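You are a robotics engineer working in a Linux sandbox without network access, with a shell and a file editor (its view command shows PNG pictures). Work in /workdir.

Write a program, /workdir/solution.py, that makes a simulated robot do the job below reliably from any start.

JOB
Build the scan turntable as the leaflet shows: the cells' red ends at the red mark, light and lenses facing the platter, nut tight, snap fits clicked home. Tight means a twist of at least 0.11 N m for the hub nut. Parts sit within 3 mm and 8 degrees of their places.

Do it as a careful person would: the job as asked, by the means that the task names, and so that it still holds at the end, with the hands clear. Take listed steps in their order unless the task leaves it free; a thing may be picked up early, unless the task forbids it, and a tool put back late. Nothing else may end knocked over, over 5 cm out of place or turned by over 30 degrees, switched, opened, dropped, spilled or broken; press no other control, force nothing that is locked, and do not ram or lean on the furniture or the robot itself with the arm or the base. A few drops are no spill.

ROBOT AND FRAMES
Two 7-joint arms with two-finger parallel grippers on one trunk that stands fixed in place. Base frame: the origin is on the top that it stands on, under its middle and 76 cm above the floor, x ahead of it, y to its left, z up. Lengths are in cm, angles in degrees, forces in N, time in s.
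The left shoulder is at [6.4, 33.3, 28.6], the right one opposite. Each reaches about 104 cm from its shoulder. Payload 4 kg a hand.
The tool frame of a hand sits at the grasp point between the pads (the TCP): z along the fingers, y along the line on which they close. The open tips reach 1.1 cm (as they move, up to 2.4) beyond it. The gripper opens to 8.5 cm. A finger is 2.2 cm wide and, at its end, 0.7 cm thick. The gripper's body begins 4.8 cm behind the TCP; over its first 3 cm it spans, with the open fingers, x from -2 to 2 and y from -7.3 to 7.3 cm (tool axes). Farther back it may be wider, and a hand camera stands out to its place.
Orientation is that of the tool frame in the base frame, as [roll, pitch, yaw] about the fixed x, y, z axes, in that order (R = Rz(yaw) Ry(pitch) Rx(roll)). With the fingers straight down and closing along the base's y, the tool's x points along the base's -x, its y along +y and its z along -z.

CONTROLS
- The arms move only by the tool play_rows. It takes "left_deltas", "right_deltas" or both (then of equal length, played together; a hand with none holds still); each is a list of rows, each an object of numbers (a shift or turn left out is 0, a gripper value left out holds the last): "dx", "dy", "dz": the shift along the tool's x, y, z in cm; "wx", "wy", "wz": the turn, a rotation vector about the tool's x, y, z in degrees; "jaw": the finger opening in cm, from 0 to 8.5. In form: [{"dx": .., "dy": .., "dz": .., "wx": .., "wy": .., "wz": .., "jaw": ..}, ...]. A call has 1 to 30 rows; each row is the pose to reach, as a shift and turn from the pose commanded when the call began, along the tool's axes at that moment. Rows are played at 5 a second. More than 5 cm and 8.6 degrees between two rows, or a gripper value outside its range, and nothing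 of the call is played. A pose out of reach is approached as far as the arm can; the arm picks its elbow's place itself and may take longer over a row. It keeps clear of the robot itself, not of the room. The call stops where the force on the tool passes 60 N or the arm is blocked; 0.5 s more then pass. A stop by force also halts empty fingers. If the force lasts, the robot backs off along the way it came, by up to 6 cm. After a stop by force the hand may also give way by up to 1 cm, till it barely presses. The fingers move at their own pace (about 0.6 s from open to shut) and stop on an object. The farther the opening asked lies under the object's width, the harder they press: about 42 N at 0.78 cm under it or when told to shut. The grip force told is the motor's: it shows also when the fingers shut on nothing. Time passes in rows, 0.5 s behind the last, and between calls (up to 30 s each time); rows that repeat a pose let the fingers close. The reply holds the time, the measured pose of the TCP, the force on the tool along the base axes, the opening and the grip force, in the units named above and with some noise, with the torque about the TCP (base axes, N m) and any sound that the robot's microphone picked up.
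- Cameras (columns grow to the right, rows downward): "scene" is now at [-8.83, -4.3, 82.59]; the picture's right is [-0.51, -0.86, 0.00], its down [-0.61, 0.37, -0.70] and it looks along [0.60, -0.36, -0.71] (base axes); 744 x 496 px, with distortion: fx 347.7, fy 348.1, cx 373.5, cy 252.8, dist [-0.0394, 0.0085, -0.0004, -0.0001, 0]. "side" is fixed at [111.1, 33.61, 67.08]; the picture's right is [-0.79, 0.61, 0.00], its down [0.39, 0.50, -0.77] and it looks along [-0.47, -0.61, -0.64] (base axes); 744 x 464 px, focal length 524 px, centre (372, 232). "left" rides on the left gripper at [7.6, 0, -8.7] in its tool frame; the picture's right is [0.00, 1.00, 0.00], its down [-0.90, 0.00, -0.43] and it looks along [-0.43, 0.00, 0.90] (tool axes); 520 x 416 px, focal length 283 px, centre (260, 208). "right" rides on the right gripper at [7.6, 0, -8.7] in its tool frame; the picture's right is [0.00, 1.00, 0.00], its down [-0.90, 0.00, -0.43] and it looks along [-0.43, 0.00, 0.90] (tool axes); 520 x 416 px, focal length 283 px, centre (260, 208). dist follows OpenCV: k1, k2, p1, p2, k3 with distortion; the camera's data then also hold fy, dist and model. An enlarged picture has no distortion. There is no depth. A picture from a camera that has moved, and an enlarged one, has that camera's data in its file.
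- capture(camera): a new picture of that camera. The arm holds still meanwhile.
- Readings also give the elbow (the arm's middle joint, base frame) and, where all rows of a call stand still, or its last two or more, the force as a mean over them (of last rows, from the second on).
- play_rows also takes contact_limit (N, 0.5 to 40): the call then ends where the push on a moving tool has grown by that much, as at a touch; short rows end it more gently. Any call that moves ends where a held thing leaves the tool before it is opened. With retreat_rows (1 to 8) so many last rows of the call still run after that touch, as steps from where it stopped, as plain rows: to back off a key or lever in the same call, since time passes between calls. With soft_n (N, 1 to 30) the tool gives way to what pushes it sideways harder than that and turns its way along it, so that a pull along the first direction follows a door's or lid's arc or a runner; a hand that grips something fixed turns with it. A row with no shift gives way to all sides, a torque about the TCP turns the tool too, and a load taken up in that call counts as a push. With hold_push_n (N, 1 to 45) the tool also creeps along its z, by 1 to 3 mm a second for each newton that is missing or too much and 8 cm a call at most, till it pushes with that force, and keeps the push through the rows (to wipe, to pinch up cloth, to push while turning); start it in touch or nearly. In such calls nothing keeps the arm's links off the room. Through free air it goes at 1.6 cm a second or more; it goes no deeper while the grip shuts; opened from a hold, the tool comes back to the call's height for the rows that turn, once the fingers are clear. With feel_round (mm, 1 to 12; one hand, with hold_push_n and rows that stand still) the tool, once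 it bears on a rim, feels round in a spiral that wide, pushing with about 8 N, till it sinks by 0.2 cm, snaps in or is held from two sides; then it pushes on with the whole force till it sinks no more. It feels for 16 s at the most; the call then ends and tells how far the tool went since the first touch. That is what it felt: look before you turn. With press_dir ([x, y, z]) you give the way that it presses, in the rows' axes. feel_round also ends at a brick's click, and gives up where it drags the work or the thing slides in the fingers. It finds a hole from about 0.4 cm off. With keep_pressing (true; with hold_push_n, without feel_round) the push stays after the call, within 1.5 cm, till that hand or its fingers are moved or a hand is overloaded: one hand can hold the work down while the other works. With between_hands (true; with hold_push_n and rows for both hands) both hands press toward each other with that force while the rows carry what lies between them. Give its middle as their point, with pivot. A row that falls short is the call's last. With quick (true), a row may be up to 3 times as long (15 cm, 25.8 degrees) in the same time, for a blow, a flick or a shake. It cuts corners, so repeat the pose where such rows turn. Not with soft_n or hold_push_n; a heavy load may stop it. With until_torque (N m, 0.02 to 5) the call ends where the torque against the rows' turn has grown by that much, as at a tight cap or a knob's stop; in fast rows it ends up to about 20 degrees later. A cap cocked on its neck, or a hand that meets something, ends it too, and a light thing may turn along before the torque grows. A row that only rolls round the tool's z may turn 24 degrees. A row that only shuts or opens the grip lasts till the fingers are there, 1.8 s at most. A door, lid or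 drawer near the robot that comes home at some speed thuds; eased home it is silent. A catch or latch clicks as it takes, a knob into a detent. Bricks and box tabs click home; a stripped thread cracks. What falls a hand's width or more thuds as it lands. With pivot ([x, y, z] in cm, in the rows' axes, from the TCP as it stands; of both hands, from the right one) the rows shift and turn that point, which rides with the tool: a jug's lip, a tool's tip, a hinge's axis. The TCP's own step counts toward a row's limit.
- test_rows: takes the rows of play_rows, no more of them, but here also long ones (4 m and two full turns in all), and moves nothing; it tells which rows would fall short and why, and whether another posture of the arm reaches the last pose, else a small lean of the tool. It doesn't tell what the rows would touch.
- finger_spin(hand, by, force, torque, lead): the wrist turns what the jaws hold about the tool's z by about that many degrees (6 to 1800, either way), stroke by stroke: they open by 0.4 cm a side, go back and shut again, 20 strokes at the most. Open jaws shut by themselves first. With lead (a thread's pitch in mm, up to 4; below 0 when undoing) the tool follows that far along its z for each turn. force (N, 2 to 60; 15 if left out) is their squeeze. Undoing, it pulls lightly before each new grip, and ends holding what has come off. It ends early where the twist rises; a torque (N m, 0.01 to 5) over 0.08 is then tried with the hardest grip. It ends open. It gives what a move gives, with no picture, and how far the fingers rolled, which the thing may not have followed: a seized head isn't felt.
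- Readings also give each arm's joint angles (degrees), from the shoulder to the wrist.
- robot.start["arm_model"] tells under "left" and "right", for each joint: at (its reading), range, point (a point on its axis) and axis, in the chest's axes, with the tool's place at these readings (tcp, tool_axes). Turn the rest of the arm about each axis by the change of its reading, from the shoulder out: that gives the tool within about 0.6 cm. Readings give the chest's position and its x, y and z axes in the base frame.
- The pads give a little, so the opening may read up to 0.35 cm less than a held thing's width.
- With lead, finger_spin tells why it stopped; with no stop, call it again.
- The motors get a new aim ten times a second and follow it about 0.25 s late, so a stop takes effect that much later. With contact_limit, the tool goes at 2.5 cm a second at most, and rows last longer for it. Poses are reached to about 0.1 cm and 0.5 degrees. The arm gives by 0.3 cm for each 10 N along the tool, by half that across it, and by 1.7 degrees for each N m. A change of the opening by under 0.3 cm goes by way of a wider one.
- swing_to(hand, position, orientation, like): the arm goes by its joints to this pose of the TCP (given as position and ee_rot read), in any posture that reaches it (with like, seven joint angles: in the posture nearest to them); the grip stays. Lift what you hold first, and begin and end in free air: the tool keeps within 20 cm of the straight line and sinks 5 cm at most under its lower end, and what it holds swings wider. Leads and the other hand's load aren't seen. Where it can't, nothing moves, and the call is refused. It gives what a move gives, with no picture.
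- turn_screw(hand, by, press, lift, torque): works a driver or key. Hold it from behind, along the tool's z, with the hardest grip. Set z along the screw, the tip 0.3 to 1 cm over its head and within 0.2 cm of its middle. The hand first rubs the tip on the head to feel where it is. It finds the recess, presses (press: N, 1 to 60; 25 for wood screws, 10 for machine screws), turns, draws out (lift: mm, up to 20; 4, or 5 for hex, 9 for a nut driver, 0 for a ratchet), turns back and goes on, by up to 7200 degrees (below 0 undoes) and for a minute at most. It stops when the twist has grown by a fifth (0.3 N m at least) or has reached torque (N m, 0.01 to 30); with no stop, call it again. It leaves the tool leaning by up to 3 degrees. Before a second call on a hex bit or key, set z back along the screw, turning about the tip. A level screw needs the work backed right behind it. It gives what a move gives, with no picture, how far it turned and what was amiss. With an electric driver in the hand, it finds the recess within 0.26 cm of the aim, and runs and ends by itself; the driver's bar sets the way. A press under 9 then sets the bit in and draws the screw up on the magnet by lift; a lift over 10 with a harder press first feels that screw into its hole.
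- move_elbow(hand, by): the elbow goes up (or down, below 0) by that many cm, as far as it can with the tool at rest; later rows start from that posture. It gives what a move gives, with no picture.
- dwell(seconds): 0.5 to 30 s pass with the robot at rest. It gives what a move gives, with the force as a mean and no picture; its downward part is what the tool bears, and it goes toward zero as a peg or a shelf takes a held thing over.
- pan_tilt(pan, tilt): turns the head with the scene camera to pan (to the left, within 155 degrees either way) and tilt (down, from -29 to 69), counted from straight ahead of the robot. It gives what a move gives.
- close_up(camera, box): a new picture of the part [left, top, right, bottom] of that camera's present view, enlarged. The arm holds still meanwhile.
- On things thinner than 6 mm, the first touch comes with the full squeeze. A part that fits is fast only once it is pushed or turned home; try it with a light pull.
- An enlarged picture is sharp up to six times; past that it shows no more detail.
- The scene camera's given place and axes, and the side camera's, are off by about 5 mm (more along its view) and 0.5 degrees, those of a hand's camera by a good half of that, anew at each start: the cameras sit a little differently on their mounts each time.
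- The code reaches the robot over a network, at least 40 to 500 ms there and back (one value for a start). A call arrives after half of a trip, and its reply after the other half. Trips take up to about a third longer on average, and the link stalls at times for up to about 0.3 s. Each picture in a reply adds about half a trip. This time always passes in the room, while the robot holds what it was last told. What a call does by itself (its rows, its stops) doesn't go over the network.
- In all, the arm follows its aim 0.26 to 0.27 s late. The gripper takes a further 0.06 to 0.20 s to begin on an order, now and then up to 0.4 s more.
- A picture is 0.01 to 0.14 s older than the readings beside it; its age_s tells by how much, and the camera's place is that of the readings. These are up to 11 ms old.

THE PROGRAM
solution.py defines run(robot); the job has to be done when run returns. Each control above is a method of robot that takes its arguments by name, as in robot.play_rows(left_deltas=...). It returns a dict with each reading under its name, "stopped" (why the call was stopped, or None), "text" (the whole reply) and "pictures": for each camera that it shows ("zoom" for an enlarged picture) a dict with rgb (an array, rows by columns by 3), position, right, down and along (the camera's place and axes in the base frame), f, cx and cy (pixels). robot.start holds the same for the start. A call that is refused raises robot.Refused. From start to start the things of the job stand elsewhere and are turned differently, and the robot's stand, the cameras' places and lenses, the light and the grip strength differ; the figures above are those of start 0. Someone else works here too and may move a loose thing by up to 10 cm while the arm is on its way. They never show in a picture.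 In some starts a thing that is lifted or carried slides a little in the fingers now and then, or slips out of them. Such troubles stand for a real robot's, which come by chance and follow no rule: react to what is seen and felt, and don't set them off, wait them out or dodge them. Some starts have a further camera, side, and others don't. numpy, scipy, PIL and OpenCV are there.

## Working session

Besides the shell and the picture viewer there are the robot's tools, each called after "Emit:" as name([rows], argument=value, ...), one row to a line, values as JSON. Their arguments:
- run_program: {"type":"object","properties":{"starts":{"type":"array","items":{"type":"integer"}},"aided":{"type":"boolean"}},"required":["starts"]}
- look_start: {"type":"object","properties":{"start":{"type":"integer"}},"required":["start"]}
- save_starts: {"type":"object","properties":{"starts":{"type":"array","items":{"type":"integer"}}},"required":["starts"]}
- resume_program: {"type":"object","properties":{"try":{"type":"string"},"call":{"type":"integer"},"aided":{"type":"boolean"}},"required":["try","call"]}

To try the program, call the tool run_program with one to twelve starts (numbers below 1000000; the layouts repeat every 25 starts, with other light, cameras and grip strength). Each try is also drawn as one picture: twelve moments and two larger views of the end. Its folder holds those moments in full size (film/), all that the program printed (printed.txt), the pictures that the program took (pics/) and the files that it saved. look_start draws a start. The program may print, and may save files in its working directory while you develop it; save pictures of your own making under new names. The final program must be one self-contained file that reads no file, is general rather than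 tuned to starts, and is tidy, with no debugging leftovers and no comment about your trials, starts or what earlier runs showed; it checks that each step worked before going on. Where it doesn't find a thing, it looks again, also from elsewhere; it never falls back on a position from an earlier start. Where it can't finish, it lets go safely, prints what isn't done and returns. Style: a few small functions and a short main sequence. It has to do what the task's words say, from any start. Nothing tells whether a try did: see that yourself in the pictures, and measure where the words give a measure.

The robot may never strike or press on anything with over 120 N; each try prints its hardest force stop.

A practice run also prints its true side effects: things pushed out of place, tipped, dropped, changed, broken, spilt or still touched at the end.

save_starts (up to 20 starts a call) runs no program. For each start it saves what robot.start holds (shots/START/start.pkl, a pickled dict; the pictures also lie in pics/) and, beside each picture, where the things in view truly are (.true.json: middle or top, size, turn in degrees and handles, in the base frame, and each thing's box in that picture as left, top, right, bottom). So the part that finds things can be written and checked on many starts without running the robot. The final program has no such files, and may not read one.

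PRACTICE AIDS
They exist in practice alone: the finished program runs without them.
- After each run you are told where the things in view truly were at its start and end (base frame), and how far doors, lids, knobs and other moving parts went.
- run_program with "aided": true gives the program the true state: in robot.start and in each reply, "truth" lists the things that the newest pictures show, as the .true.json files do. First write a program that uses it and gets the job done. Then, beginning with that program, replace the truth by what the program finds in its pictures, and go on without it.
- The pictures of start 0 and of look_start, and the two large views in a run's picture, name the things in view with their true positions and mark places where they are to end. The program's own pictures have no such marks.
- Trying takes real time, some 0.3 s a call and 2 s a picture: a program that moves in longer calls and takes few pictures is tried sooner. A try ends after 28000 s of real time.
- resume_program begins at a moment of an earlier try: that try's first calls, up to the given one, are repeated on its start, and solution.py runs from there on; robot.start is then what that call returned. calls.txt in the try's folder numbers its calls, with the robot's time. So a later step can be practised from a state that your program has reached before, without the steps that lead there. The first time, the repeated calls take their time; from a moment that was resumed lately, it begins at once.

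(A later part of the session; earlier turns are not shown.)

```bash
cd /workdir; cat src/f_plan.py; cat harness.py
```

```text
# ---------------------------------------------------------------- choosing a grip

STEEPEST = 63
CLOSING = {'x': spin(90), 'y': np.eye(4), 'z': pose(turn=(90, 0, 0))}


class Hand:
    """The room that the hand takes while its fingers go from an opening to a width."""

    def __init__(self, width, opening):
        end, inner, outer = tip(width), width / 2 + 0.1, opening / 2
        finger = [box(2.2, (inner, outer + 0.7), (end - 1.9, end), 'black'),
                  box(2.3, (inner, outer + 1.35), (end - 3.3, end - 1.9), 'black')]
        link = Solid(rectangle(4.4, (inner, 7.6), -4.8),
                     rectangle(3, (inner, outer + 2.2), end - 3.3), 'black')
        self.fingers = Model(finger + moved(finger, spin(180)), 0.3)
        self.links = Model([link, link.moved(spin(180)), box(4.4, 8, (-5, end - 4.4), 'black')], 0.5)
        self.body = Model([box(4, 14.6, (-8, -4.8), 'black'), box((0, 10.5), 10, (-13, -6.8), 'black'),
                           cylinder(9.4, (-36, -7.5), 'black', corners=8)], 1.3)
        self.cloud = np.vstack([self.fingers.cloud[::6], self.links.cloud[::4], self.body.cloud])

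    def clears(self, arm, T, terrain):
        return (terrain.above(apply(T, self.fingers.cloud), wide=False) > 0.12
                and terrain.above(apply(T, self.links.cloud), wide=False) > 0.3
                and terrain.above(apply(T, self.body.cloud)) > 1 and arm.headroom(T, terrain) > 0)

    def spares(self, points):
        """Whether these points, in the tool's frame, all lie outside the hand."""
        return not any(model.holds(points).any() for model in (self.fingers, self.links, self.body))


hand = functools.lru_cache(None)(Hand)


@dataclass
class Grip:
    tool: np.ndarray            # in the frame of the part
    hold: Hold
    opening: float
    cost: float

    @property
    def hand(self):
        return hand(self.hold.width, self.opening)


@functools.lru_cache(None)
def grips_of(kind):
    """The ways to take a part, from all round each of its holds; the surest first."""
    grips = []
    for hold, flip, lean, aside, shallow, tight in itertools.product(
            kind.holds, (0, 180)[:1 + kind.folds % 2], range(-180, 180, 10), (0, -0.5, 0.5),
            (0, 0.5, 1), (0, 1)):
        depth = np.interp(shallow, (0, 1), hold.depth[::-1])
        tool = (pose(hold.point) @ CLOSING[hold.axis] @ spin(flip) @ pitch(lean) @ DOWN
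                @ shift(aside, 0, depth - tip(hold.width)))
        grips.append(Grip(tool, hold, hold.width + (0.7 if tight else 1.3),
                          12 * shallow + 18 * shallow ** 2 + 24 * abs(aside) + 14 * tight
                          + 60 * (hold.axis == 'z')))
    return sorted(grips, key=lambda grip: grip.cost)


def standoff(part, grip):
    """How far the hand backs off from a grip for its tips to be clear of the part."""
    points = apply(inv(grip.tool), part.kind.model.cloud)
    return tip(grip.hold.width) - points[abs(points[:, 0]) < 2, 2].min() + 1.2


def options(arm, poses, grips, steepest, missed=()):
    """For each grip and each pose of the part, what it costs to hold it so."""
    tools = (poses @ np.array([grip.tool for grip in grips])[:, None]).reshape(-1, 4, 4)
    costs = np.where(tilts(tools) < steepest, tilts(tools), np.inf)
    i = np.isfinite(costs)
    if i.any():
        costs[i] += (arm.strain(tools[i]) + arm.strain(shift(z=2) @ tools[i])) / 2
    for tool in missed:
        tips_apart = norm(((tools - tool) @ (0, 0, 2, 1))[:, :3])
        costs[(abs(tools[:, :3, 1] @ tool[:3, 1]) > 0.9) & (tips_apart < 0.9)] = np.inf
    return costs.reshape(len(grips), -1)


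@dataclass
class Plan:
    grip: Grip
    start: np.ndarray
    goal: np.ndarray


def easiest(arm, terrain, grip, poses, costs):
    """The number of the cheapest pose in which the hand has room."""
    return next((k for k in np.argsort(costs) if costs[k] < np.inf
                 and grip.hand.clears(arm, poses[k] @ grip.tool, terrain)), None)


def plan_move(arm, terrain, part, starts, goals, steepest=STEEPEST):
    """The easiest grip that takes a part from one of the starts to one of the goals."""
    kind, grips = part.kind, grips_of(part.kind)
    taking = options(arm, starts, grips, STEEPEST, part.missed)
    leaving = 1.5 * options(arm, goals, grips, steepest)
    levers = [norm((starts[0, :3, :3] @ (grip.hold.point - kind.model.middle))[:2]) for grip in grips]
    own = np.array([grip.cost for grip in grips]) + 4 * np.array(levers)
    least, best, plan = own + taking.min(1) + leaving.min(1), np.inf, None
    for i in np.argsort(least):
        if least[i] >= best:
            break
        grip = grips[i]
        if grip.hand.spares(apply(inv(grip.tool), kind.model.cloud[::2])):
            start = easiest(arm, terrain, grip, starts, taking[i])
            goal = None if start is None else easiest(arm, terrain, grip, goals, leaving[i])
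            if goal is not None and own[i] + taking[i, start] + leaving[i, goal] < best:
                best = own[i] + taking[i, start] + leaving[i, goal]
                plan = Plan(grip, starts[start], goals[goal])
    return plan


def resting_places(arm, terrain, part, rests):
    """Lots of poses in which a part can be laid down within easy reach, the roomiest first."""
    model = part.kind.model
    for rest, room in itertools.product(rests, (4, 2, 1)):
        lying = apply(rest, model.cloud - model.middle)
        places = terrain.free_places(norm(lying[:, :2]).max() + room)
        away = norm((places - part.middle)[:, :2])
        effort = (away + 40 * (away < 3) + 15 * (places[:, 2] < 0.1)
                  + 8 * np.maximum(abs(norm((places - arm.shoulder)[:, :2]) - 48) - 14, 0))
        if len(places):
            yield np.array([pose(place - lying[:, 2].min() * UP) @ spin(turn) @ rest @ spin(flip)
                            @ shift(*-model.middle) for place in places[np.argsort(effort)[:12:4]]
                            for turn in range(0, 360, 15)
                            for flip in (0, 180)[:min(part.kind.folds, 2)]])


def plan_respite(arm, terrain, part):
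    """A move to a free place, where the part lies more as it will be needed."""
    kind = part.kind
    better = [kind.rests[0]] + [rest for rest in TUMBLED
                                if 45 < upset(kind, rest) < upset(kind, part.pose) - 45]
    same = [placed(levelled(part).pose, (0, 0, 0))]
    for skews, rests in itertools.product(((0,), (15, -15), (30, -30)), (better, same)):
        starts = np.vstack([likenesses(kind, pose(part.middle, (0, 0, skew))
                                       @ pose(-part.middle) @ part.pose) for skew in skews])
        for goals in resting_places(arm, terrain, part, rests):
            if plan := plan_move(arm, terrain, part, starts, goals):
                return plan
    return None


def plan_lay_down(arm, terrain, part, plan):
    """A free place for the part in the fingers; failing that, the place that it came from."""
    for goals in resting_places(arm, terrain, part, part.kind.rests[:1]):
        k = easiest(arm, terrain, plan.grip, goals, options(arm, goals, [plan.grip], STEEPEST)[0])
        if k is not None:
            return goals[k]
    return plan.start


def plan_touch(arm, terrain, point, width, opening, leans=(0,)):
    """A pose that puts the finger tips on a point from above."""
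    tools = np.array([pose(point) @ spin(turn) @ pitch(lean) @ DOWN @ shift(z=-tip(width))
                      for turn in range(0, 360, 15) for lean in leans])
    costs = tilts(tools) + arm.strain(tools)
    for i in np.argsort(costs):
        if costs[i] < np.inf and hand(width, opening).clears(arm, shift(z=0.3) @ tools[i], terrain):
            return tools[i]
    raise Setback('there is no room for the hand')


@functools.lru_cache(None)
def outlooks(turn_step):
    """Camera poses all round a point, which they show in the part of the picture without fingers."""
    return np.array([spin(heading) @ pitch(tilt) @ spin(turn - heading) @ DOWN
                     for tilt in range(0, 61, 10) for heading in range(0, 360, 20 if tilt else 360)
                     for turn in range(0, 360, turn_step)])


def plan_look(arm, terrain, point, distance, tilt, earlier=(), turn_step=30, roll=None):
    """A pose of the tool from which the camera sees a point, at about that tilt from above and
    from another side than the earlier views; with about that roll of the wrist, if one is given."""
    cameras = placed(terrain.bench.frame, point) @ outlooks(turn_step) @ shift(z=-distance)
    tools = cameras @ pose(turn=(-15, 0, 0)) @ inv(arm.camera.mount)
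    rolls = arm.joints(tools)[1][6]
    costs = (arm.strain(tools) + abs(tilts(cameras) - tilt) + 0.15 * tilts(tools)
             + (0.06 * abs(rolls - arm.angles[6]) if roll is None else 0.5 * abs(rolls - roll)))
    for view in earlier:
        costs += np.maximum(50 - angle(cameras[:, :3, 2], point - view.eye), 0)
    for i in np.argsort(costs):
        sight = point + np.linspace(4, distance, 30)[:, None] * -cameras[i, :3, 2]
        if (costs[i] < np.inf and terrain.above(apply(tools[i], hand(0, WIDE_OPEN).cloud)) > 2.5
                and terrain.above(sight, wide=False) > -0.5 and arm.headroom(tools[i], terrain) > 0):
            return tools[i]
    raise Setback('there is no way to see the place')
"""Development wrapper: runs prog.py and logs what it does (to log.txt in the run's folder)."""
import os; os.environ['OPENBLAS_NUM_THREADS']='1'
import sys; sys.path.insert(0,'/workdir')
import pickle,time,re,importlib.util,shutil,traceback
import numpy as np, cv2
cv2.setNumThreads(1); np.set_printoptions(precision=2,suppress=True,linewidth=220)
shutil.copy('/workdir/prog.py','prog_used.py')
import prog as P
from prog import *
NAMES={'control card':CARD,'support roller':ROLLER,'thrust bush':BUSH,'dotted platter':PLATTER,'gear motor':MOTOR,'drive wheel':WHEEL,'battery cell':CELL,'battery cover':COVER,'speed knob':KNOB,'hub nut':NUT,'prop stage':STAGE,'camera mast':MAST,'fill light':LIGHT}
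S=dict(job=None,t=0,calls=0,truth=[],pics=0,t0=time.time(),home=None); F=open('log.txt','w'); REC=open('rec.pkl','wb')
def log(*a): print(f"[{S['calls']} {S['t']:.0f}s]",*a,file=F,flush=True)
def rel(T): return inv(S['job'].base.pose)@T
def where(t):
    tr=[x for x in S['truth'] if NAMES.get(x['name']) is t.kind]
    e=min((t.middle-x['centre'] for x in tr),key=norm,default=None)
    return f"{t.kind.name} at {apply(inv(S['job'].base.pose),t.middle)} upset {upset(t.kind,t.pose):.1f} score {t.score:.2f}"+(f' err {e}' if e is not None else '')
def rec(tag,**k): pickle.dump((tag,k),REC); REC.flush()
def pack(v): return dict(png=cv2.imencode('.png',v.rgb)[1],n=v.n,focal=v.focal,centre=v.centre,tool=v.tool,opening=v.opening,truth=v.truth)
def th(t): return (t.kind.name,t.pose.copy(),t.score)
class Proxy:
    def __init__(s,r): s.r=r; s.start=r.start; s.Refused=r.Refused
    def __getattr__(s,n):
        def f(**k):
            S['calls']+=1
            try: r=getattr(s.r,n)(**k)
            except s.Refused as e: log('   REFUSED',n,e); raise
            S['t']=r.get('t',S['t'])
            if r.get('pictures'): S['truth']=r.get('truth') or []
            notes=[l for l in r['text'].split('\n') if l and not re.match(r'(t|left_\w+|right_\w+|left_joint angles|right_joint angles|(left|right)_mean force|chest \w+|head pan, tilt):|(left|right) joints allow',l)]
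            notes=[x for x in notes if not re.match('hardest press|stops so far',x) and 'changed by as much' not in x and not(n=='move_elbow' and 'out of reach' in x)]
            if any('leant' in x for x in notes): notes.insert(0,str({k_:v for k_,v in r.items() if 'angles' in k_ or 'elbow' in k_ or '_position' in k_}).replace(' ',''))
            if n!='close_up' and notes: log('     ',n,' | '.join(x[:330 if n=='finger_spin' or x[0]=='{' else 110] for x in notes))
            elif 'heard' in r['text']: log('      close_up',r['text'][:200])
            return r
        return f
def wrap(owner,name,after,before=None):
    f=getattr(owner,name)
    def g(*a,**k):
        if before: before(*a,**k)
        try: r=f(*a,**k)
        except Setback as e:
            if not getattr(e,'logged',0): log('  SETBACK in',name,e); e.logged=1
            raise
        if after: after(r,*a,**k)
        return r
    setattr(owner,name,g)
def pic(v,arm,*a,**k):
    v.n=S['calls']; v.opening=arm.opening; v.truth=S['truth']; S['last']=v; S['views']=S.get('views',[])[-40:]+[v]
wrap(Arm,'picture',pic)
def surveyed(r,j):
    C=inv(MOUNT)@j.arm.camera.mount
    log('base',j.base.pose[:3,3],rotvec(j.base.pose),f'{j.base.score:.2f}','mount',C[:3,3],rotvec(C),'cast',j.arm.camera.cast,j.arm.side,f'cpu {time.process_time():.0f}')
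    log('loose',' '.join(f'{t.kind.name.split()[-1]}({p[0]:.0f},{p[1]:.0f}){t.score:.2f}' for t in j.loose for p in [apply(inv(j.base.pose),t.middle)]))
    rec('survey',views=[pack(v) for v in S['views'] if v.camera is j.arm.camera],base=j.base.pose,mount=j.arm.camera.mount,cast=j.arm.camera.cast,side=j.arm.side,loose=[th(t) for t in j.loose])
wrap(Job,'survey',surveyed)
def fit_list(j): return [(p.kind.name,T.copy(),1) for p,T in j.fitted.items()]
def insp0(j,p): S['guess']=th(p); S['n0']=S['calls']
def insp(r,j,p):
    log('  inspect',where(p) if r else 'NOT SEEN',*([f'moved {norm(p.pose[:3,3]-S["guess"][1][:3,3]):.2f}'] if r else []))
    V=[v for v in S['views'] if v.n>S['n0']][:4]
    rec('inspect',views=[pack(v) for v in V[::2]],wide=[pack(v) for v in V[1::2]],fitted=fit_list(j),guess=S['guess'],part=th(p),ok=bool(r),others=[th(t) for t in j.others(p)],mount=j.arm.camera.mount)
wrap(Job,'inspect',insp,insp0)
_wh=whereabouts
def whereabouts(views,bench,kind,others):
    r=_wh(views,bench,kind,others); log('  whereabouts',len(views),[where(t) for t in r])
    rec('search',views=[pack(v) for v in views],kind=kind.name,fitted=fit_list(S['job']),others=[th(t) for t in others]); return r
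def pick0(j,p,plan,views):
    g=plan.grip; log(f'  grip w {g.hold.width} open {g.opening:.1f} cost {g.cost:.0f} tilt {tilts(plan.start@g.tool):.0f}->{tilts(plan.goal@g.tool):.0f} goal',rel(plan.goal)[:3,3],'tool',g.tool[:3,3])
    rec('plan',start=plan.start,goal=plan.goal,tool=g.tool,width=g.hold.width,opening=g.opening,clutter=np.packbits(j.bench.clutter))
def picked(r,j,p,plan,views): log(f'  picked opening {j.arm.opening:.2f} q',j.arm.angles.round()); rec('above',views=[pack(S['views'][-2])],part=th(p))
wrap(Job,'pick',picked,pick0)
def inhand(r,j,p,*a):
    E=Thing(p.kind,j.held); log('  in hand: seen-held',r.middle-E.middle,rotvec(r.pose@inv(j.held)),f'score {r.score:.2f}',where(p).partition('err')[2])
    rec('hand',views=[pack(S['last'])],part=th(p),held=j.held,seen=th(r))
wrap(Job,'in_hand',inhand)
wrap(Job,'sink',lambda r,j,home,gently:log(f'  sink over {r:.2f} aside',apply(placed(inv(j.base.pose),[0,0,0]),(j.arm.pose-home)[:3,3])[:2],'F',j.arm.force))
wrap(Job,'insert',lambda r,j,p,seat:log('  inserted',rel(j.arm.pose@j.held)[:3,3]-rel(seat)[:3,3],j.arm.heard,'F',j.arm.force))
wrap(Job,'press',lambda r,j,p:log('  pressed',j.arm.heard))
wrap(Job,'tighten',lambda r,j,p,seat:log('  tightened fast',p.fast))
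wrap(Job,'refasten',lambda r,j,p:log('  refastened',j.arm.heard)); wrap(Job,'grasp',None); wrap(Job,'release',lambda r,j,p,g:None,lambda j,p,g:j.held is None and log('  release empty: opening',j.arm.opening,'z',j.arm.pose[2,3].round(2))); wrap(Job,'move',None); wrap(Job,'locate',None); wrap(Job,'recover',lambda r,j,p,g:log('  recovered, score',round(p.score,2)))
wrap(Job,'review',lambda r,j,p:log('  reviewed; fitted',len(j.fitted)))
def adv0(j,p):
    if time.time()-S['t0']>DEV.get('real',4200): raise TimeoutError
    if S.get('part') is not p: S['part']=p; log('==',p.kind.name)
def advanced(r,j,p):
    if p in j.fitted:
        seat=j.fitted.get(j.bearer(p),np.eye(4))@p.seat; q=Thing(p.kind,j.fitted[p])
        log('DONE',p.kind.name,q.middle-apply(seat,p.kind.model.middle),f'{misfit(q,seat)[1]:.1f}deg cpu {time.process_time():.0f} real {time.time()-S["t0"]:.0f}')
wrap(Job,'advance',advanced,adv0)
def fb0(j,*a): S['b0']=j.base
wrap(Job,'follow_base',lambda r,j,*a:log('  base moved',(inv(S['b0'].pose)@j.base.pose)[:2,3],rotvec(inv(S['b0'].pose)@j.base.pose)[2:],f'{j.base.score:.2f}' if r else 'UNSEEN'),fb0)
def made(r,j,robot): S.update(job=j); j.parts=[p for p in j.parts if p.kind.name not in DEV.get('skip',[])]
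wrap(Job,'__init__',made)
import json
DEV=json.load(open('/workdir/dev.json'))
def run(robot):
    try: P.run(Proxy(robot))
    except TimeoutError: print('DEV TIMEOUT'); log('DEV TIMEOUT')
    except Exception: log(traceback.format_exc()); raise
    j=S['job']; log('END',len(j.fitted))
    if j.bench:
      with contextlib.suppress(Setback):
        T=j.terrain(); vs=[]
        for _ in range(2): vs.append(j.look(T,apply(j.base.pose,(-2,0,5)),17,45,45,vs))
        cv2.imwrite('end.png',np.hstack([v.rgb for v in vs])[...,::-1]); rec('end',views=[pack(v) for v in vs],fitted=fit_list(j))
```

```bash
cd /workdir; cat src/g_job.py; cat lg.sh
```

```text
# ---------------------------------------------------------------- the job

TALLEST_PART = 15
TILES = [(x, -11) for x in range(-45, 46, 18)] + [(x, 11) for x in range(45, -46, -18)]
MORE_TILES = [(x * (-1) ** row, y) for row, y in enumerate((-20, 0, 20)) for x in range(-54, 55, 18)]
PROBES = [(0.07 * k ** 0.5 * np.cos(2.4 * k), 0.07 * k ** 0.5 * np.sin(2.4 * k)) for k in range(18)]
NUT_TORQUE = 0.16
MOST_EFFORT = 14
HUNCH = 0.01                    # the score of a part whose place is only roughly known


@dataclass(eq=False)
class Part(Thing):
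    """A part of the kit, and how the work on it stands."""
    support: Kind = BASE
    seat: np.ndarray = None
    fast: bool = False          # it has clicked home, or is tight
    missed: tuple = ()          # the poses of the tool that failed to take it
    presses: int = 0
    effort: int = 0


class Job:
    """The state of the work: the base, and the parts that are loose or fitted."""

    def __init__(self, robot):
        self.arms = [Arm(robot, side) for side in ('left', 'right')]
        self.arm = self.base = self.bench = None
        self.parts = [Part(kind, np.eye(4), 0, support, seat) for kind, support, seat in STEPS]
        self.fitted = {}        # for each fitted part, its pose in the frame of the base
        self.held = None        # the pose, in the tool's frame, of the part in the fingers

    @property
    def undone(self):
        return [part for part in self.parts if part not in self.fitted]

    @property
    def loose(self):
        return [part for part in self.undone if part.score]

    def others(self, part=None):
        return [thing for thing in (self.base, *self.loose) if thing is not part]

    def terrain(self, without=None):
        return self.bench.terrain(self.others(without))

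    def assembly(self, without=None):
        """The base, as one thing with the parts that are fitted to it."""
        solids = [solid for part, T in self.fitted.items() if part is not without
                  for solid in moved(part.kind.model.solids, T)]
        return Thing(replace(BASE, model=Model(BASE.model.solids + solids, 0.4)), self.base.pose, 1)

    def bearer(self, part):
        return next((other for other in self.fitted if other.kind is part.support), None)

    # -- looking

    def look(self, terrain, point, radius, *outlook, **wishes):
        self.arm.travel(plan_look(self.arm, terrain, point, *outlook, **wishes), terrain)
        return self.arm.picture(point, radius)

    def overview(self, things, points, tilt=0):
        """Views from high up of those of the points that the camera can be brought over."""
        views, terrain = [], self.bench.terrain(things, TALLEST_PART + 5)
        for point in points:
            with contextlib.suppress(Setback):
                views.append(self.look(terrain, point, 16, 40, tilt, turn_step=90))
        return views

    def tiles(self, places):
        return apply(self.bench.frame, [(x, y, 1) for x, y in places])

    def find_base(self):
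        """Looks out with both hands; the arm that is nearer to the base will do the work."""
        views = []
        for heading in (0, 30, -30):
            for arm in sorted(self.arms, key=lambda arm: -abs(arm.pose[1, 3])):
                arm.line(shift(z=max(0, 38 - arm.pose[2, 3])) @ arm.aim, 4, jaw=WIDE_OPEN)
                arm.swing_to(arm.pose_of((38, heading, 44, 0, -12, 180)))
                views.append(arm.picture())
            if base := spot_base(views[-2:], BASE):
                break
        else:
            raise Setback('the base was not found')
        self.base = base
        self.arm, idle = sorted(self.arms, key=lambda arm: norm(arm.shoulder - self.base.middle))
        idle.line(idle.pose_of((26, 0, 44, 0, 0, 180)), 4)
        return [view for view in views if view.camera is self.arm.camera]

    def map_bench(self, views):
        self.arm.camera.cast = colour_cast(views, self.base)
        self.bench = Bench(self.base, views,
                           [Thing(PILLAR, pose(arm.shoulder * [1, 1, 0])) for arm in self.arms])

    def survey(self):
        """Finds the base, sets the camera right on it, and finds the parts round it."""
        lookouts = self.find_base()
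        self.map_bench(lookouts)
        tiles = self.overview([], self.tiles(TILES))
        self.calibrate(tiles)
        self.map_bench(lookouts + tiles)
        identify(tiles, self.bench, self.parts, self.base)
        self.bench.clutter[:] = False
        self.bench.note(lookouts + tiles, self.others())

    def calibrate(self, tiles):
        """Fits the base's pose and the camera's mount to views of the base from all sides."""
        views, terrain = [], self.bench.terrain([], TALLEST_PART)
        for x, roll in zip((6, -13, -4, 6, -13, -4), range(-135, 136, 54)):
            point = apply(self.base.pose, (x, 0, 1))
            with contextlib.suppress(Setback):
                views.append(self.look(terrain, point, 10, 31, 30, views, roll=roll))
        views += list(itertools.compress(tiles, shares(tiles, self.base, []) > 0.25))
        for _ in range(2):
            self.base = fit(views, self.base, WIDE_FIT, [], FLAT, camera=self.arm.camera)
        if self.base.score < 0.45:
            raise Setback('the base does not look as it should')

    def follow_base(self, views, reaches=CLOSE_FIT, guess=None):
        """Corrects the pose of the base, which may have been shifted; tells whether it was seen."""
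        guess = guess or self.base
        views = list(itertools.compress(views, shares(views, guess, self.loose) > 0.2))
        if views and (seen := fit(views, guess, reaches, self.loose, FLAT)).score > 0.42:
            self.base = seen
            return True
        return False

    def seek_base(self):
        """Looks for the base anew, round about where it was."""
        views = self.overview(self.others(), apply(self.base.pose, [(-8, 0, 1), (2, 0, 1)]))
        if not self.follow_base(views, WIDE_FIT):
            self.follow_base(views, WIDE_FIT, spot_base(views, self.base.kind))

    def inspect(self, part):
        """Sees a part closely from two sides, and corrects its pose if it is there."""
        kind, views, wide, terrain = part.kind, [], [], self.terrain()
        for _ in range(2):
            views.append(self.look(terrain, part.middle, kind.model.radius + 3,
                                   17 + 1.5 * kind.model.radius, 28, views))
            wide.append(self.arm.picture())
        if screened(part, [self.base], -UP) and not self.follow_base(wide):
            self.seek_base()
        top = max(self.terrain(part).height(part.middle), 1)
        best = recognise(views, self.bench, part, self.others(part), top)
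        if best.score < 0.4:
            return None
        part.pose, part.score = best.pose, best.score
        self.bench.note(wide, self.others())
        return views

    def doubt_neighbours(self, part):
        """Looks again at the parts beside one, and forgets those that are not there."""
        for other in self.others(part)[1:]:
            if norm(other.middle - part.middle) < 10 and not self.inspect(other):
                other.score = 0

    def single_out(self, part, guesses):
        """Inspects the places where a part may be; returns the views of the most convincing one."""
        best, best_views = Thing(part.kind, part.pose), None
        for guess in guesses:
            if best.score < 0.55:
                part.pose, part.score = guess.pose, HUNCH
                if (views := self.inspect(part)) and part.score > best.score:
                    best, best_views = Thing(part.kind, part.pose, part.score), views
        part.pose, part.score = best.pose, best.score
        return best_views

    def locate(self, part):
        """Close views of a part: where it was last seen, or else wherever it is to be found."""
        if part.score > HUNCH and (views := self.inspect(part)):
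            return views
        near = [part.middle * [1, 1, 0] + UP] * bool(part.score)
        for points, tilt in ((near, 0), (near, 30), (self.tiles(TILES), 0), (self.tiles(MORE_TILES), 20)):
            wide = self.overview(self.others(part), points, tilt)
            guesses = whereabouts(wide, self.bench, part.kind, self.others(part))
            if views := self.single_out(part, guesses):
                return views
        part.effort += MOST_EFFORT / 3
        raise Setback('it is nowhere to be seen')

    def review(self, part):
        """After a mishap: finds the base and the part anew, and puts in doubt the parts that
        merely lie in their seats and could have been knocked out."""
        self.seek_base()
        self.locate(part)
        for other in [other for other in self.fitted if other.kind in (CARD, ROLLER)]:
            other.pose, rest = self.base.pose @ self.fitted[other], self.assembly(without=other)
            if not screened(other, [rest, *self.loose], UP):
                del self.fitted[other]
                self.base = rest

    # -- handling

    def pick(self, part, plan, views):
        """Takes a part; returns it as the camera sees it in the fingers."""
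        arm, grip = self.arm, plan.grip
        goal = plan.start @ grip.tool
        arm.travel(goal @ shift(z=-standoff(part, grip)), self.terrain(), jaw=grip.opening)
        above = arm.picture(part.middle, part.kind.model.radius + 0.8)
        seen = fit(views + [above], part, CLOSE_FIT[-4:], self.others(part), (1, 1, 0.01, 1, 1, 1))
        if agreement(above, seen, self.others(part)) < 0.33 * part.score:
            raise Setback('it is no longer where it was')
        self.grasp(part, grip, pose((seen.middle - part.middle) * [1, 1, 0]) @ goal)
        part.fast, part.presses = False, 0
        return self.in_hand(part, self.held, [0], (0.06, 0.06, 0.06, 1, 1, 1))

    def grasp(self, part, grip, goal):
        """Lowers the open fingers round a part, and shuts them."""
        arm, back = self.arm, shift(z=-standoff(part, grip))
        arm.settle(goal @ back @ shift(z=0.5))
        blocked = arm.line(goal, 0.4, contact_limit=4) and norm((arm.pose - goal)[:3, 3]) > 0.25
        if not blocked:
            arm.jaws(0)
        if blocked or abs(arm.opening + 0.1 - grip.hold.width) > 0.45:
            part.missed += (goal,)
            part.score = part.score if arm.opening > 0.3 else HUNCH
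            self.release(part, grip)
            raise Setback('the fingers did not get hold of it')
        self.held = pose((inv(arm.pose) @ goal)[:3, 3] * [1, 0, 1]) @ inv(grip.tool)

    def in_hand(self, part, held, slides, leeway):
        """The held part in the tool's frame, as it is seen; it may have slid down by so much."""
        arm = self.arm
        part.pose, pads = arm.pose @ held, apply(arm.pose, (0, 0, 2))
        view = arm.picture(part.middle, part.kind.model.radius + 0.8)
        fits = [fit([view], Thing(part.kind, shift(z=-slide) @ part.pose), CLOSE_FIT[3:],
                    leeway=leeway, pivot=pads) for slide in slides]
        seen = max(fits, key=lambda thing: thing.score - 0.1 * norm(thing.middle - part.middle))
        return Thing(part.kind, inv(arm.pose) @ seen.pose, seen.score)

    def carry(self, part, plan, before, height):
        """Brings the held part over its goal, well clear of that height, and allows for a slide."""
        arm, height = self.arm, height + 1.1 + 0.15 * part.kind.model.radius
        part.pose = arm.pose @ self.held
        arm.travel(shift(z=height) @ plan.goal @ inv(self.held), self.terrain(part), load=part)
        after = self.in_hand(part, before.pose, np.arange(0, 1.1, 0.15),
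                             (0.003, 0.003, 0.2, 0.3, 0.3, 0.3))
        distance, turn = misfit(after, before.pose)
        if (distance > 0.12 or turn > 2) and after.score > 0.7 * before.score:
            self.held = after.pose @ inv(before.pose) @ self.held

    def insert(self, part, seat):
        """Feels the held part into its seat, trying round about if it does not go in at once."""
        arm, kind = self.arm, part.kind
        home, rim = shift(z=kind.short) @ seat @ inv(self.held), kind.entry - kind.short
        over = rim + 0.5
        for tries, (x, y) in enumerate(PROBES):
            arm.settle(shift(x, y, over + 0.3) @ home)
            over = self.sink(home, gently=kind.short > 0)
            if kind.snap and not kind.short and (over < rim - 0.25 or tries > 7):
                over = self.click(kind) - home[2, 3]
            if 'snap' in arm.heard or over < min(rim / 2, 0.5):
                return
        raise Setback('it does not go into its seat')

    def sink(self, home, gently):
        """Lowers the tool while the part gives way; returns how far it stays over its home."""
        arm, before = self.arm, np.inf
        while 0.2 < (over := arm.pose[2, 3] - home[2, 3]) < before - 0.15:
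            before = over
            touched = arm.line(shift(z=-over - 0.05) @ arm.aim, 0.15, contact_limit=3)
            if touched and not gently and arm.pose[2, 3] - home[2, 3] > 0.2:
                before = arm.pose[2, 3] - home[2, 3]
                arm.push(4)
        return over

    def click(self, kind):
        """Pushes, and once more harder, until a snap is heard; returns the tool's height."""
        for force in (kind.snap, 1.4 * kind.snap):
            if 'snap' not in self.arm.heard:
                self.arm.push(force)
        return self.arm.pose[2, 3]

    def lay_down(self, goal):
        self.arm.line(shift(z=-0.5) @ goal @ inv(self.held), 0.15, contact_limit=2.5)

    def release(self, part, grip):
        arm = self.arm
        if self.held is not None:
            part.pose, self.held = arm.pose @ self.held, None
        arm.jaws(grip.opening)
        arm.line(arm.aim @ shift(z=-standoff(part, grip)), 1)

    def move(self, part, seat, views):
        """Puts a part in its seat or, if no grip allows that, to a place from which one will."""
        arm, kind, terrain = self.arm, part.kind, self.terrain(part)
        direct = plan_move(arm, terrain, part, likenesses(kind, part.pose), likenesses(kind, seat), 31)
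        plan = direct or plan_respite(arm, terrain, part)
        if not plan:
            part.missed = ()
            self.doubt_neighbours(part)
            raise Setback('there is no way to take hold of it')
        before = self.pick(part, plan, views)
        try:
            self.carry(part, plan, before, kind.entry if direct else 0)
            self.insert(part, plan.goal) if direct else self.lay_down(plan.goal)
        except Setback:
            self.recover(part, plan)
            raise
        finally:
            self.release(part, plan.grip)

    def recover(self, part, plan):
        """After a mishap with a part in hand: sets it down safely, unless it has fallen."""
        arm, score, part.score = self.arm, part.score, HUNCH
        arm.play([arm.aim] * 2)
        if abs(arm.opening - plan.grip.hold.width) < 0.5:
            arm.line(shift(z=part.kind.entry + 1) @ arm.aim, 0.5)
            part.pose, terrain = arm.pose @ self.held, self.terrain(part)
            goal = plan_lay_down(arm, terrain, part, plan)
            arm.travel(shift(z=1.5) @ goal @ inv(self.held), terrain, load=part)
            self.lay_down(goal)
            part.score = score

    def press(self, part):
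        """Presses a part home from above with shut fingers."""
        arm, part.presses = self.arm, part.presses + 1
        top = apply(placed(self.base.pose, part.pose[:3, 3]), part.kind.top)
        goal = plan_touch(arm, self.terrain(part), top, 0, 0, (0, 15, -15))
        arm.travel(shift(z=2) @ goal, self.terrain(), jaw=0)
        arm.settle(shift(z=0.6) @ goal)
        arm.line(shift(z=-0.6) @ goal, 0.15, contact_limit=2)
        self.click(part.kind)
        arm.line(shift(z=2) @ goal, 1)

    def tighten(self, nut, seat):
        """Spins the nut down its thread until it bears the torque."""
        arm, hold = self.arm, NUT.holds[0]
        point = np.r_[seat[:2, 3], nut.pose[2, 3] + hold.point[2] - hold.depth[1]]
        goal = plan_touch(arm, self.terrain(nut), point, hold.width, hold.width + 1.3)
        arm.travel(shift(z=3) @ goal, self.terrain(), jaw=hold.width + 1.3)
        arm.settle(shift(z=1.8) @ goal)
        arm.line(goal, 0.4, contact_limit=4)
        arm.settle(goal)
        for _ in range(5):
            reply = arm.act('finger_spin', by=1080, force=20, torque=NUT_TORQUE, lead=1)
            nut.fast = 'torque asked' in (reply['stopped'] or '')
            if reply['stopped']:
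                break
        arm.jaws(hold.width + 1.3)
        arm.line(shift(z=3) @ arm.aim, 1)

    def refasten(self, part):
        """Grips a fitted part whose snap fit has let go, and pushes it home again."""
        arm, part.pose = self.arm, self.base.pose @ self.fitted[part]
        terrain = self.bench.terrain([self.assembly(without=part), *self.loose])
        poses = likenesses(part.kind, part.pose)
        if plan := plan_move(arm, terrain, part, poses, poses):
            goal = plan.start @ plan.grip.tool
            arm.travel(goal @ shift(z=-3 - standoff(part, plan.grip)), self.terrain(),
                       jaw=plan.grip.opening)
            self.grasp(part, plan.grip, goal)
            self.click(part.kind)
            self.release(part, plan.grip)

    # -- the order of the work

    def advance(self, part):
        """Sees where a part is, and does the next thing that it needs or else counts it as fitted."""
        views, kind, bearer = self.locate(part), part.kind, self.bearer(part)
        seat = self.base.pose @ self.fitted.get(bearer, np.eye(4)) @ part.seat
        over = height_over(part, seat)
        if over > 0.7 or over > 0.3 and not kind.snap or part.presses > 1 and not part.fast:
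            self.move(part, seat, views)
        elif kind is NUT and not (part.fast and over < -0.35):
            self.tighten(part, seat)
        elif kind.snap and not (part.fast and (over < 0.3 or part.presses > 1)):
            self.press(part)
        else:
            self.fitted[part], part.effort = inv(self.base.pose) @ part.pose, 0
            self.base = self.assembly()
            if self.arm.has_heard('pop') and bearer and bearer.kind.snap:
                self.refasten(bearer)

    def build(self):
        """Works on the first part that is not fitted, until there is none."""
        while self.undone:
            part = self.undone[0]
            part.effort += 1
            if part.effort > MOST_EFFORT:
                raise Setback(f'the {part.kind.name} could not be fitted')
            try:
                self.advance(part)
            except Setback as setback:
                print(f'{part.kind.name}: {setback}')
                if part not in self.fitted:
                    with contextlib.suppress(Setback):
                        self.review(part)
            part.fast |= self.arm.has_heard('snap')

    def clear_hands(self):
        if self.arm:
            with contextlib.suppress(Setback):
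                self.arm.line(shift(z=max(0, 28 - self.arm.pose[2, 3])) @ self.arm.aim, 3)


def height_over(part, seat):
    """How far a part is over its seat; infinite if it is beside it or askew."""
    step = part.middle - apply(seat, part.kind.model.middle)
    there = norm(step[:2]) < 0.45 and misfit(part, seat)[1] < (15 if part.fast else 8)
    return step[2] if there and step[2] > -0.9 else np.inf


def run(robot):
    job = Job(robot)
    try:
        job.survey()
        job.build()
        print('The turntable is built.')
    except Setback as setback:
        print(f'Stopped, as {setback}. Not fitted:', ', '.join(part.kind.name for part in job.undone))
    job.clear_hands()
#!/bin/bash
# usage: lg.sh run from_pattern n
awk -v p="$2" 'index($0,p){f=1} f' runs/$1/log.txt | head -${3:-30} | cut -c1-${4:-150}
```

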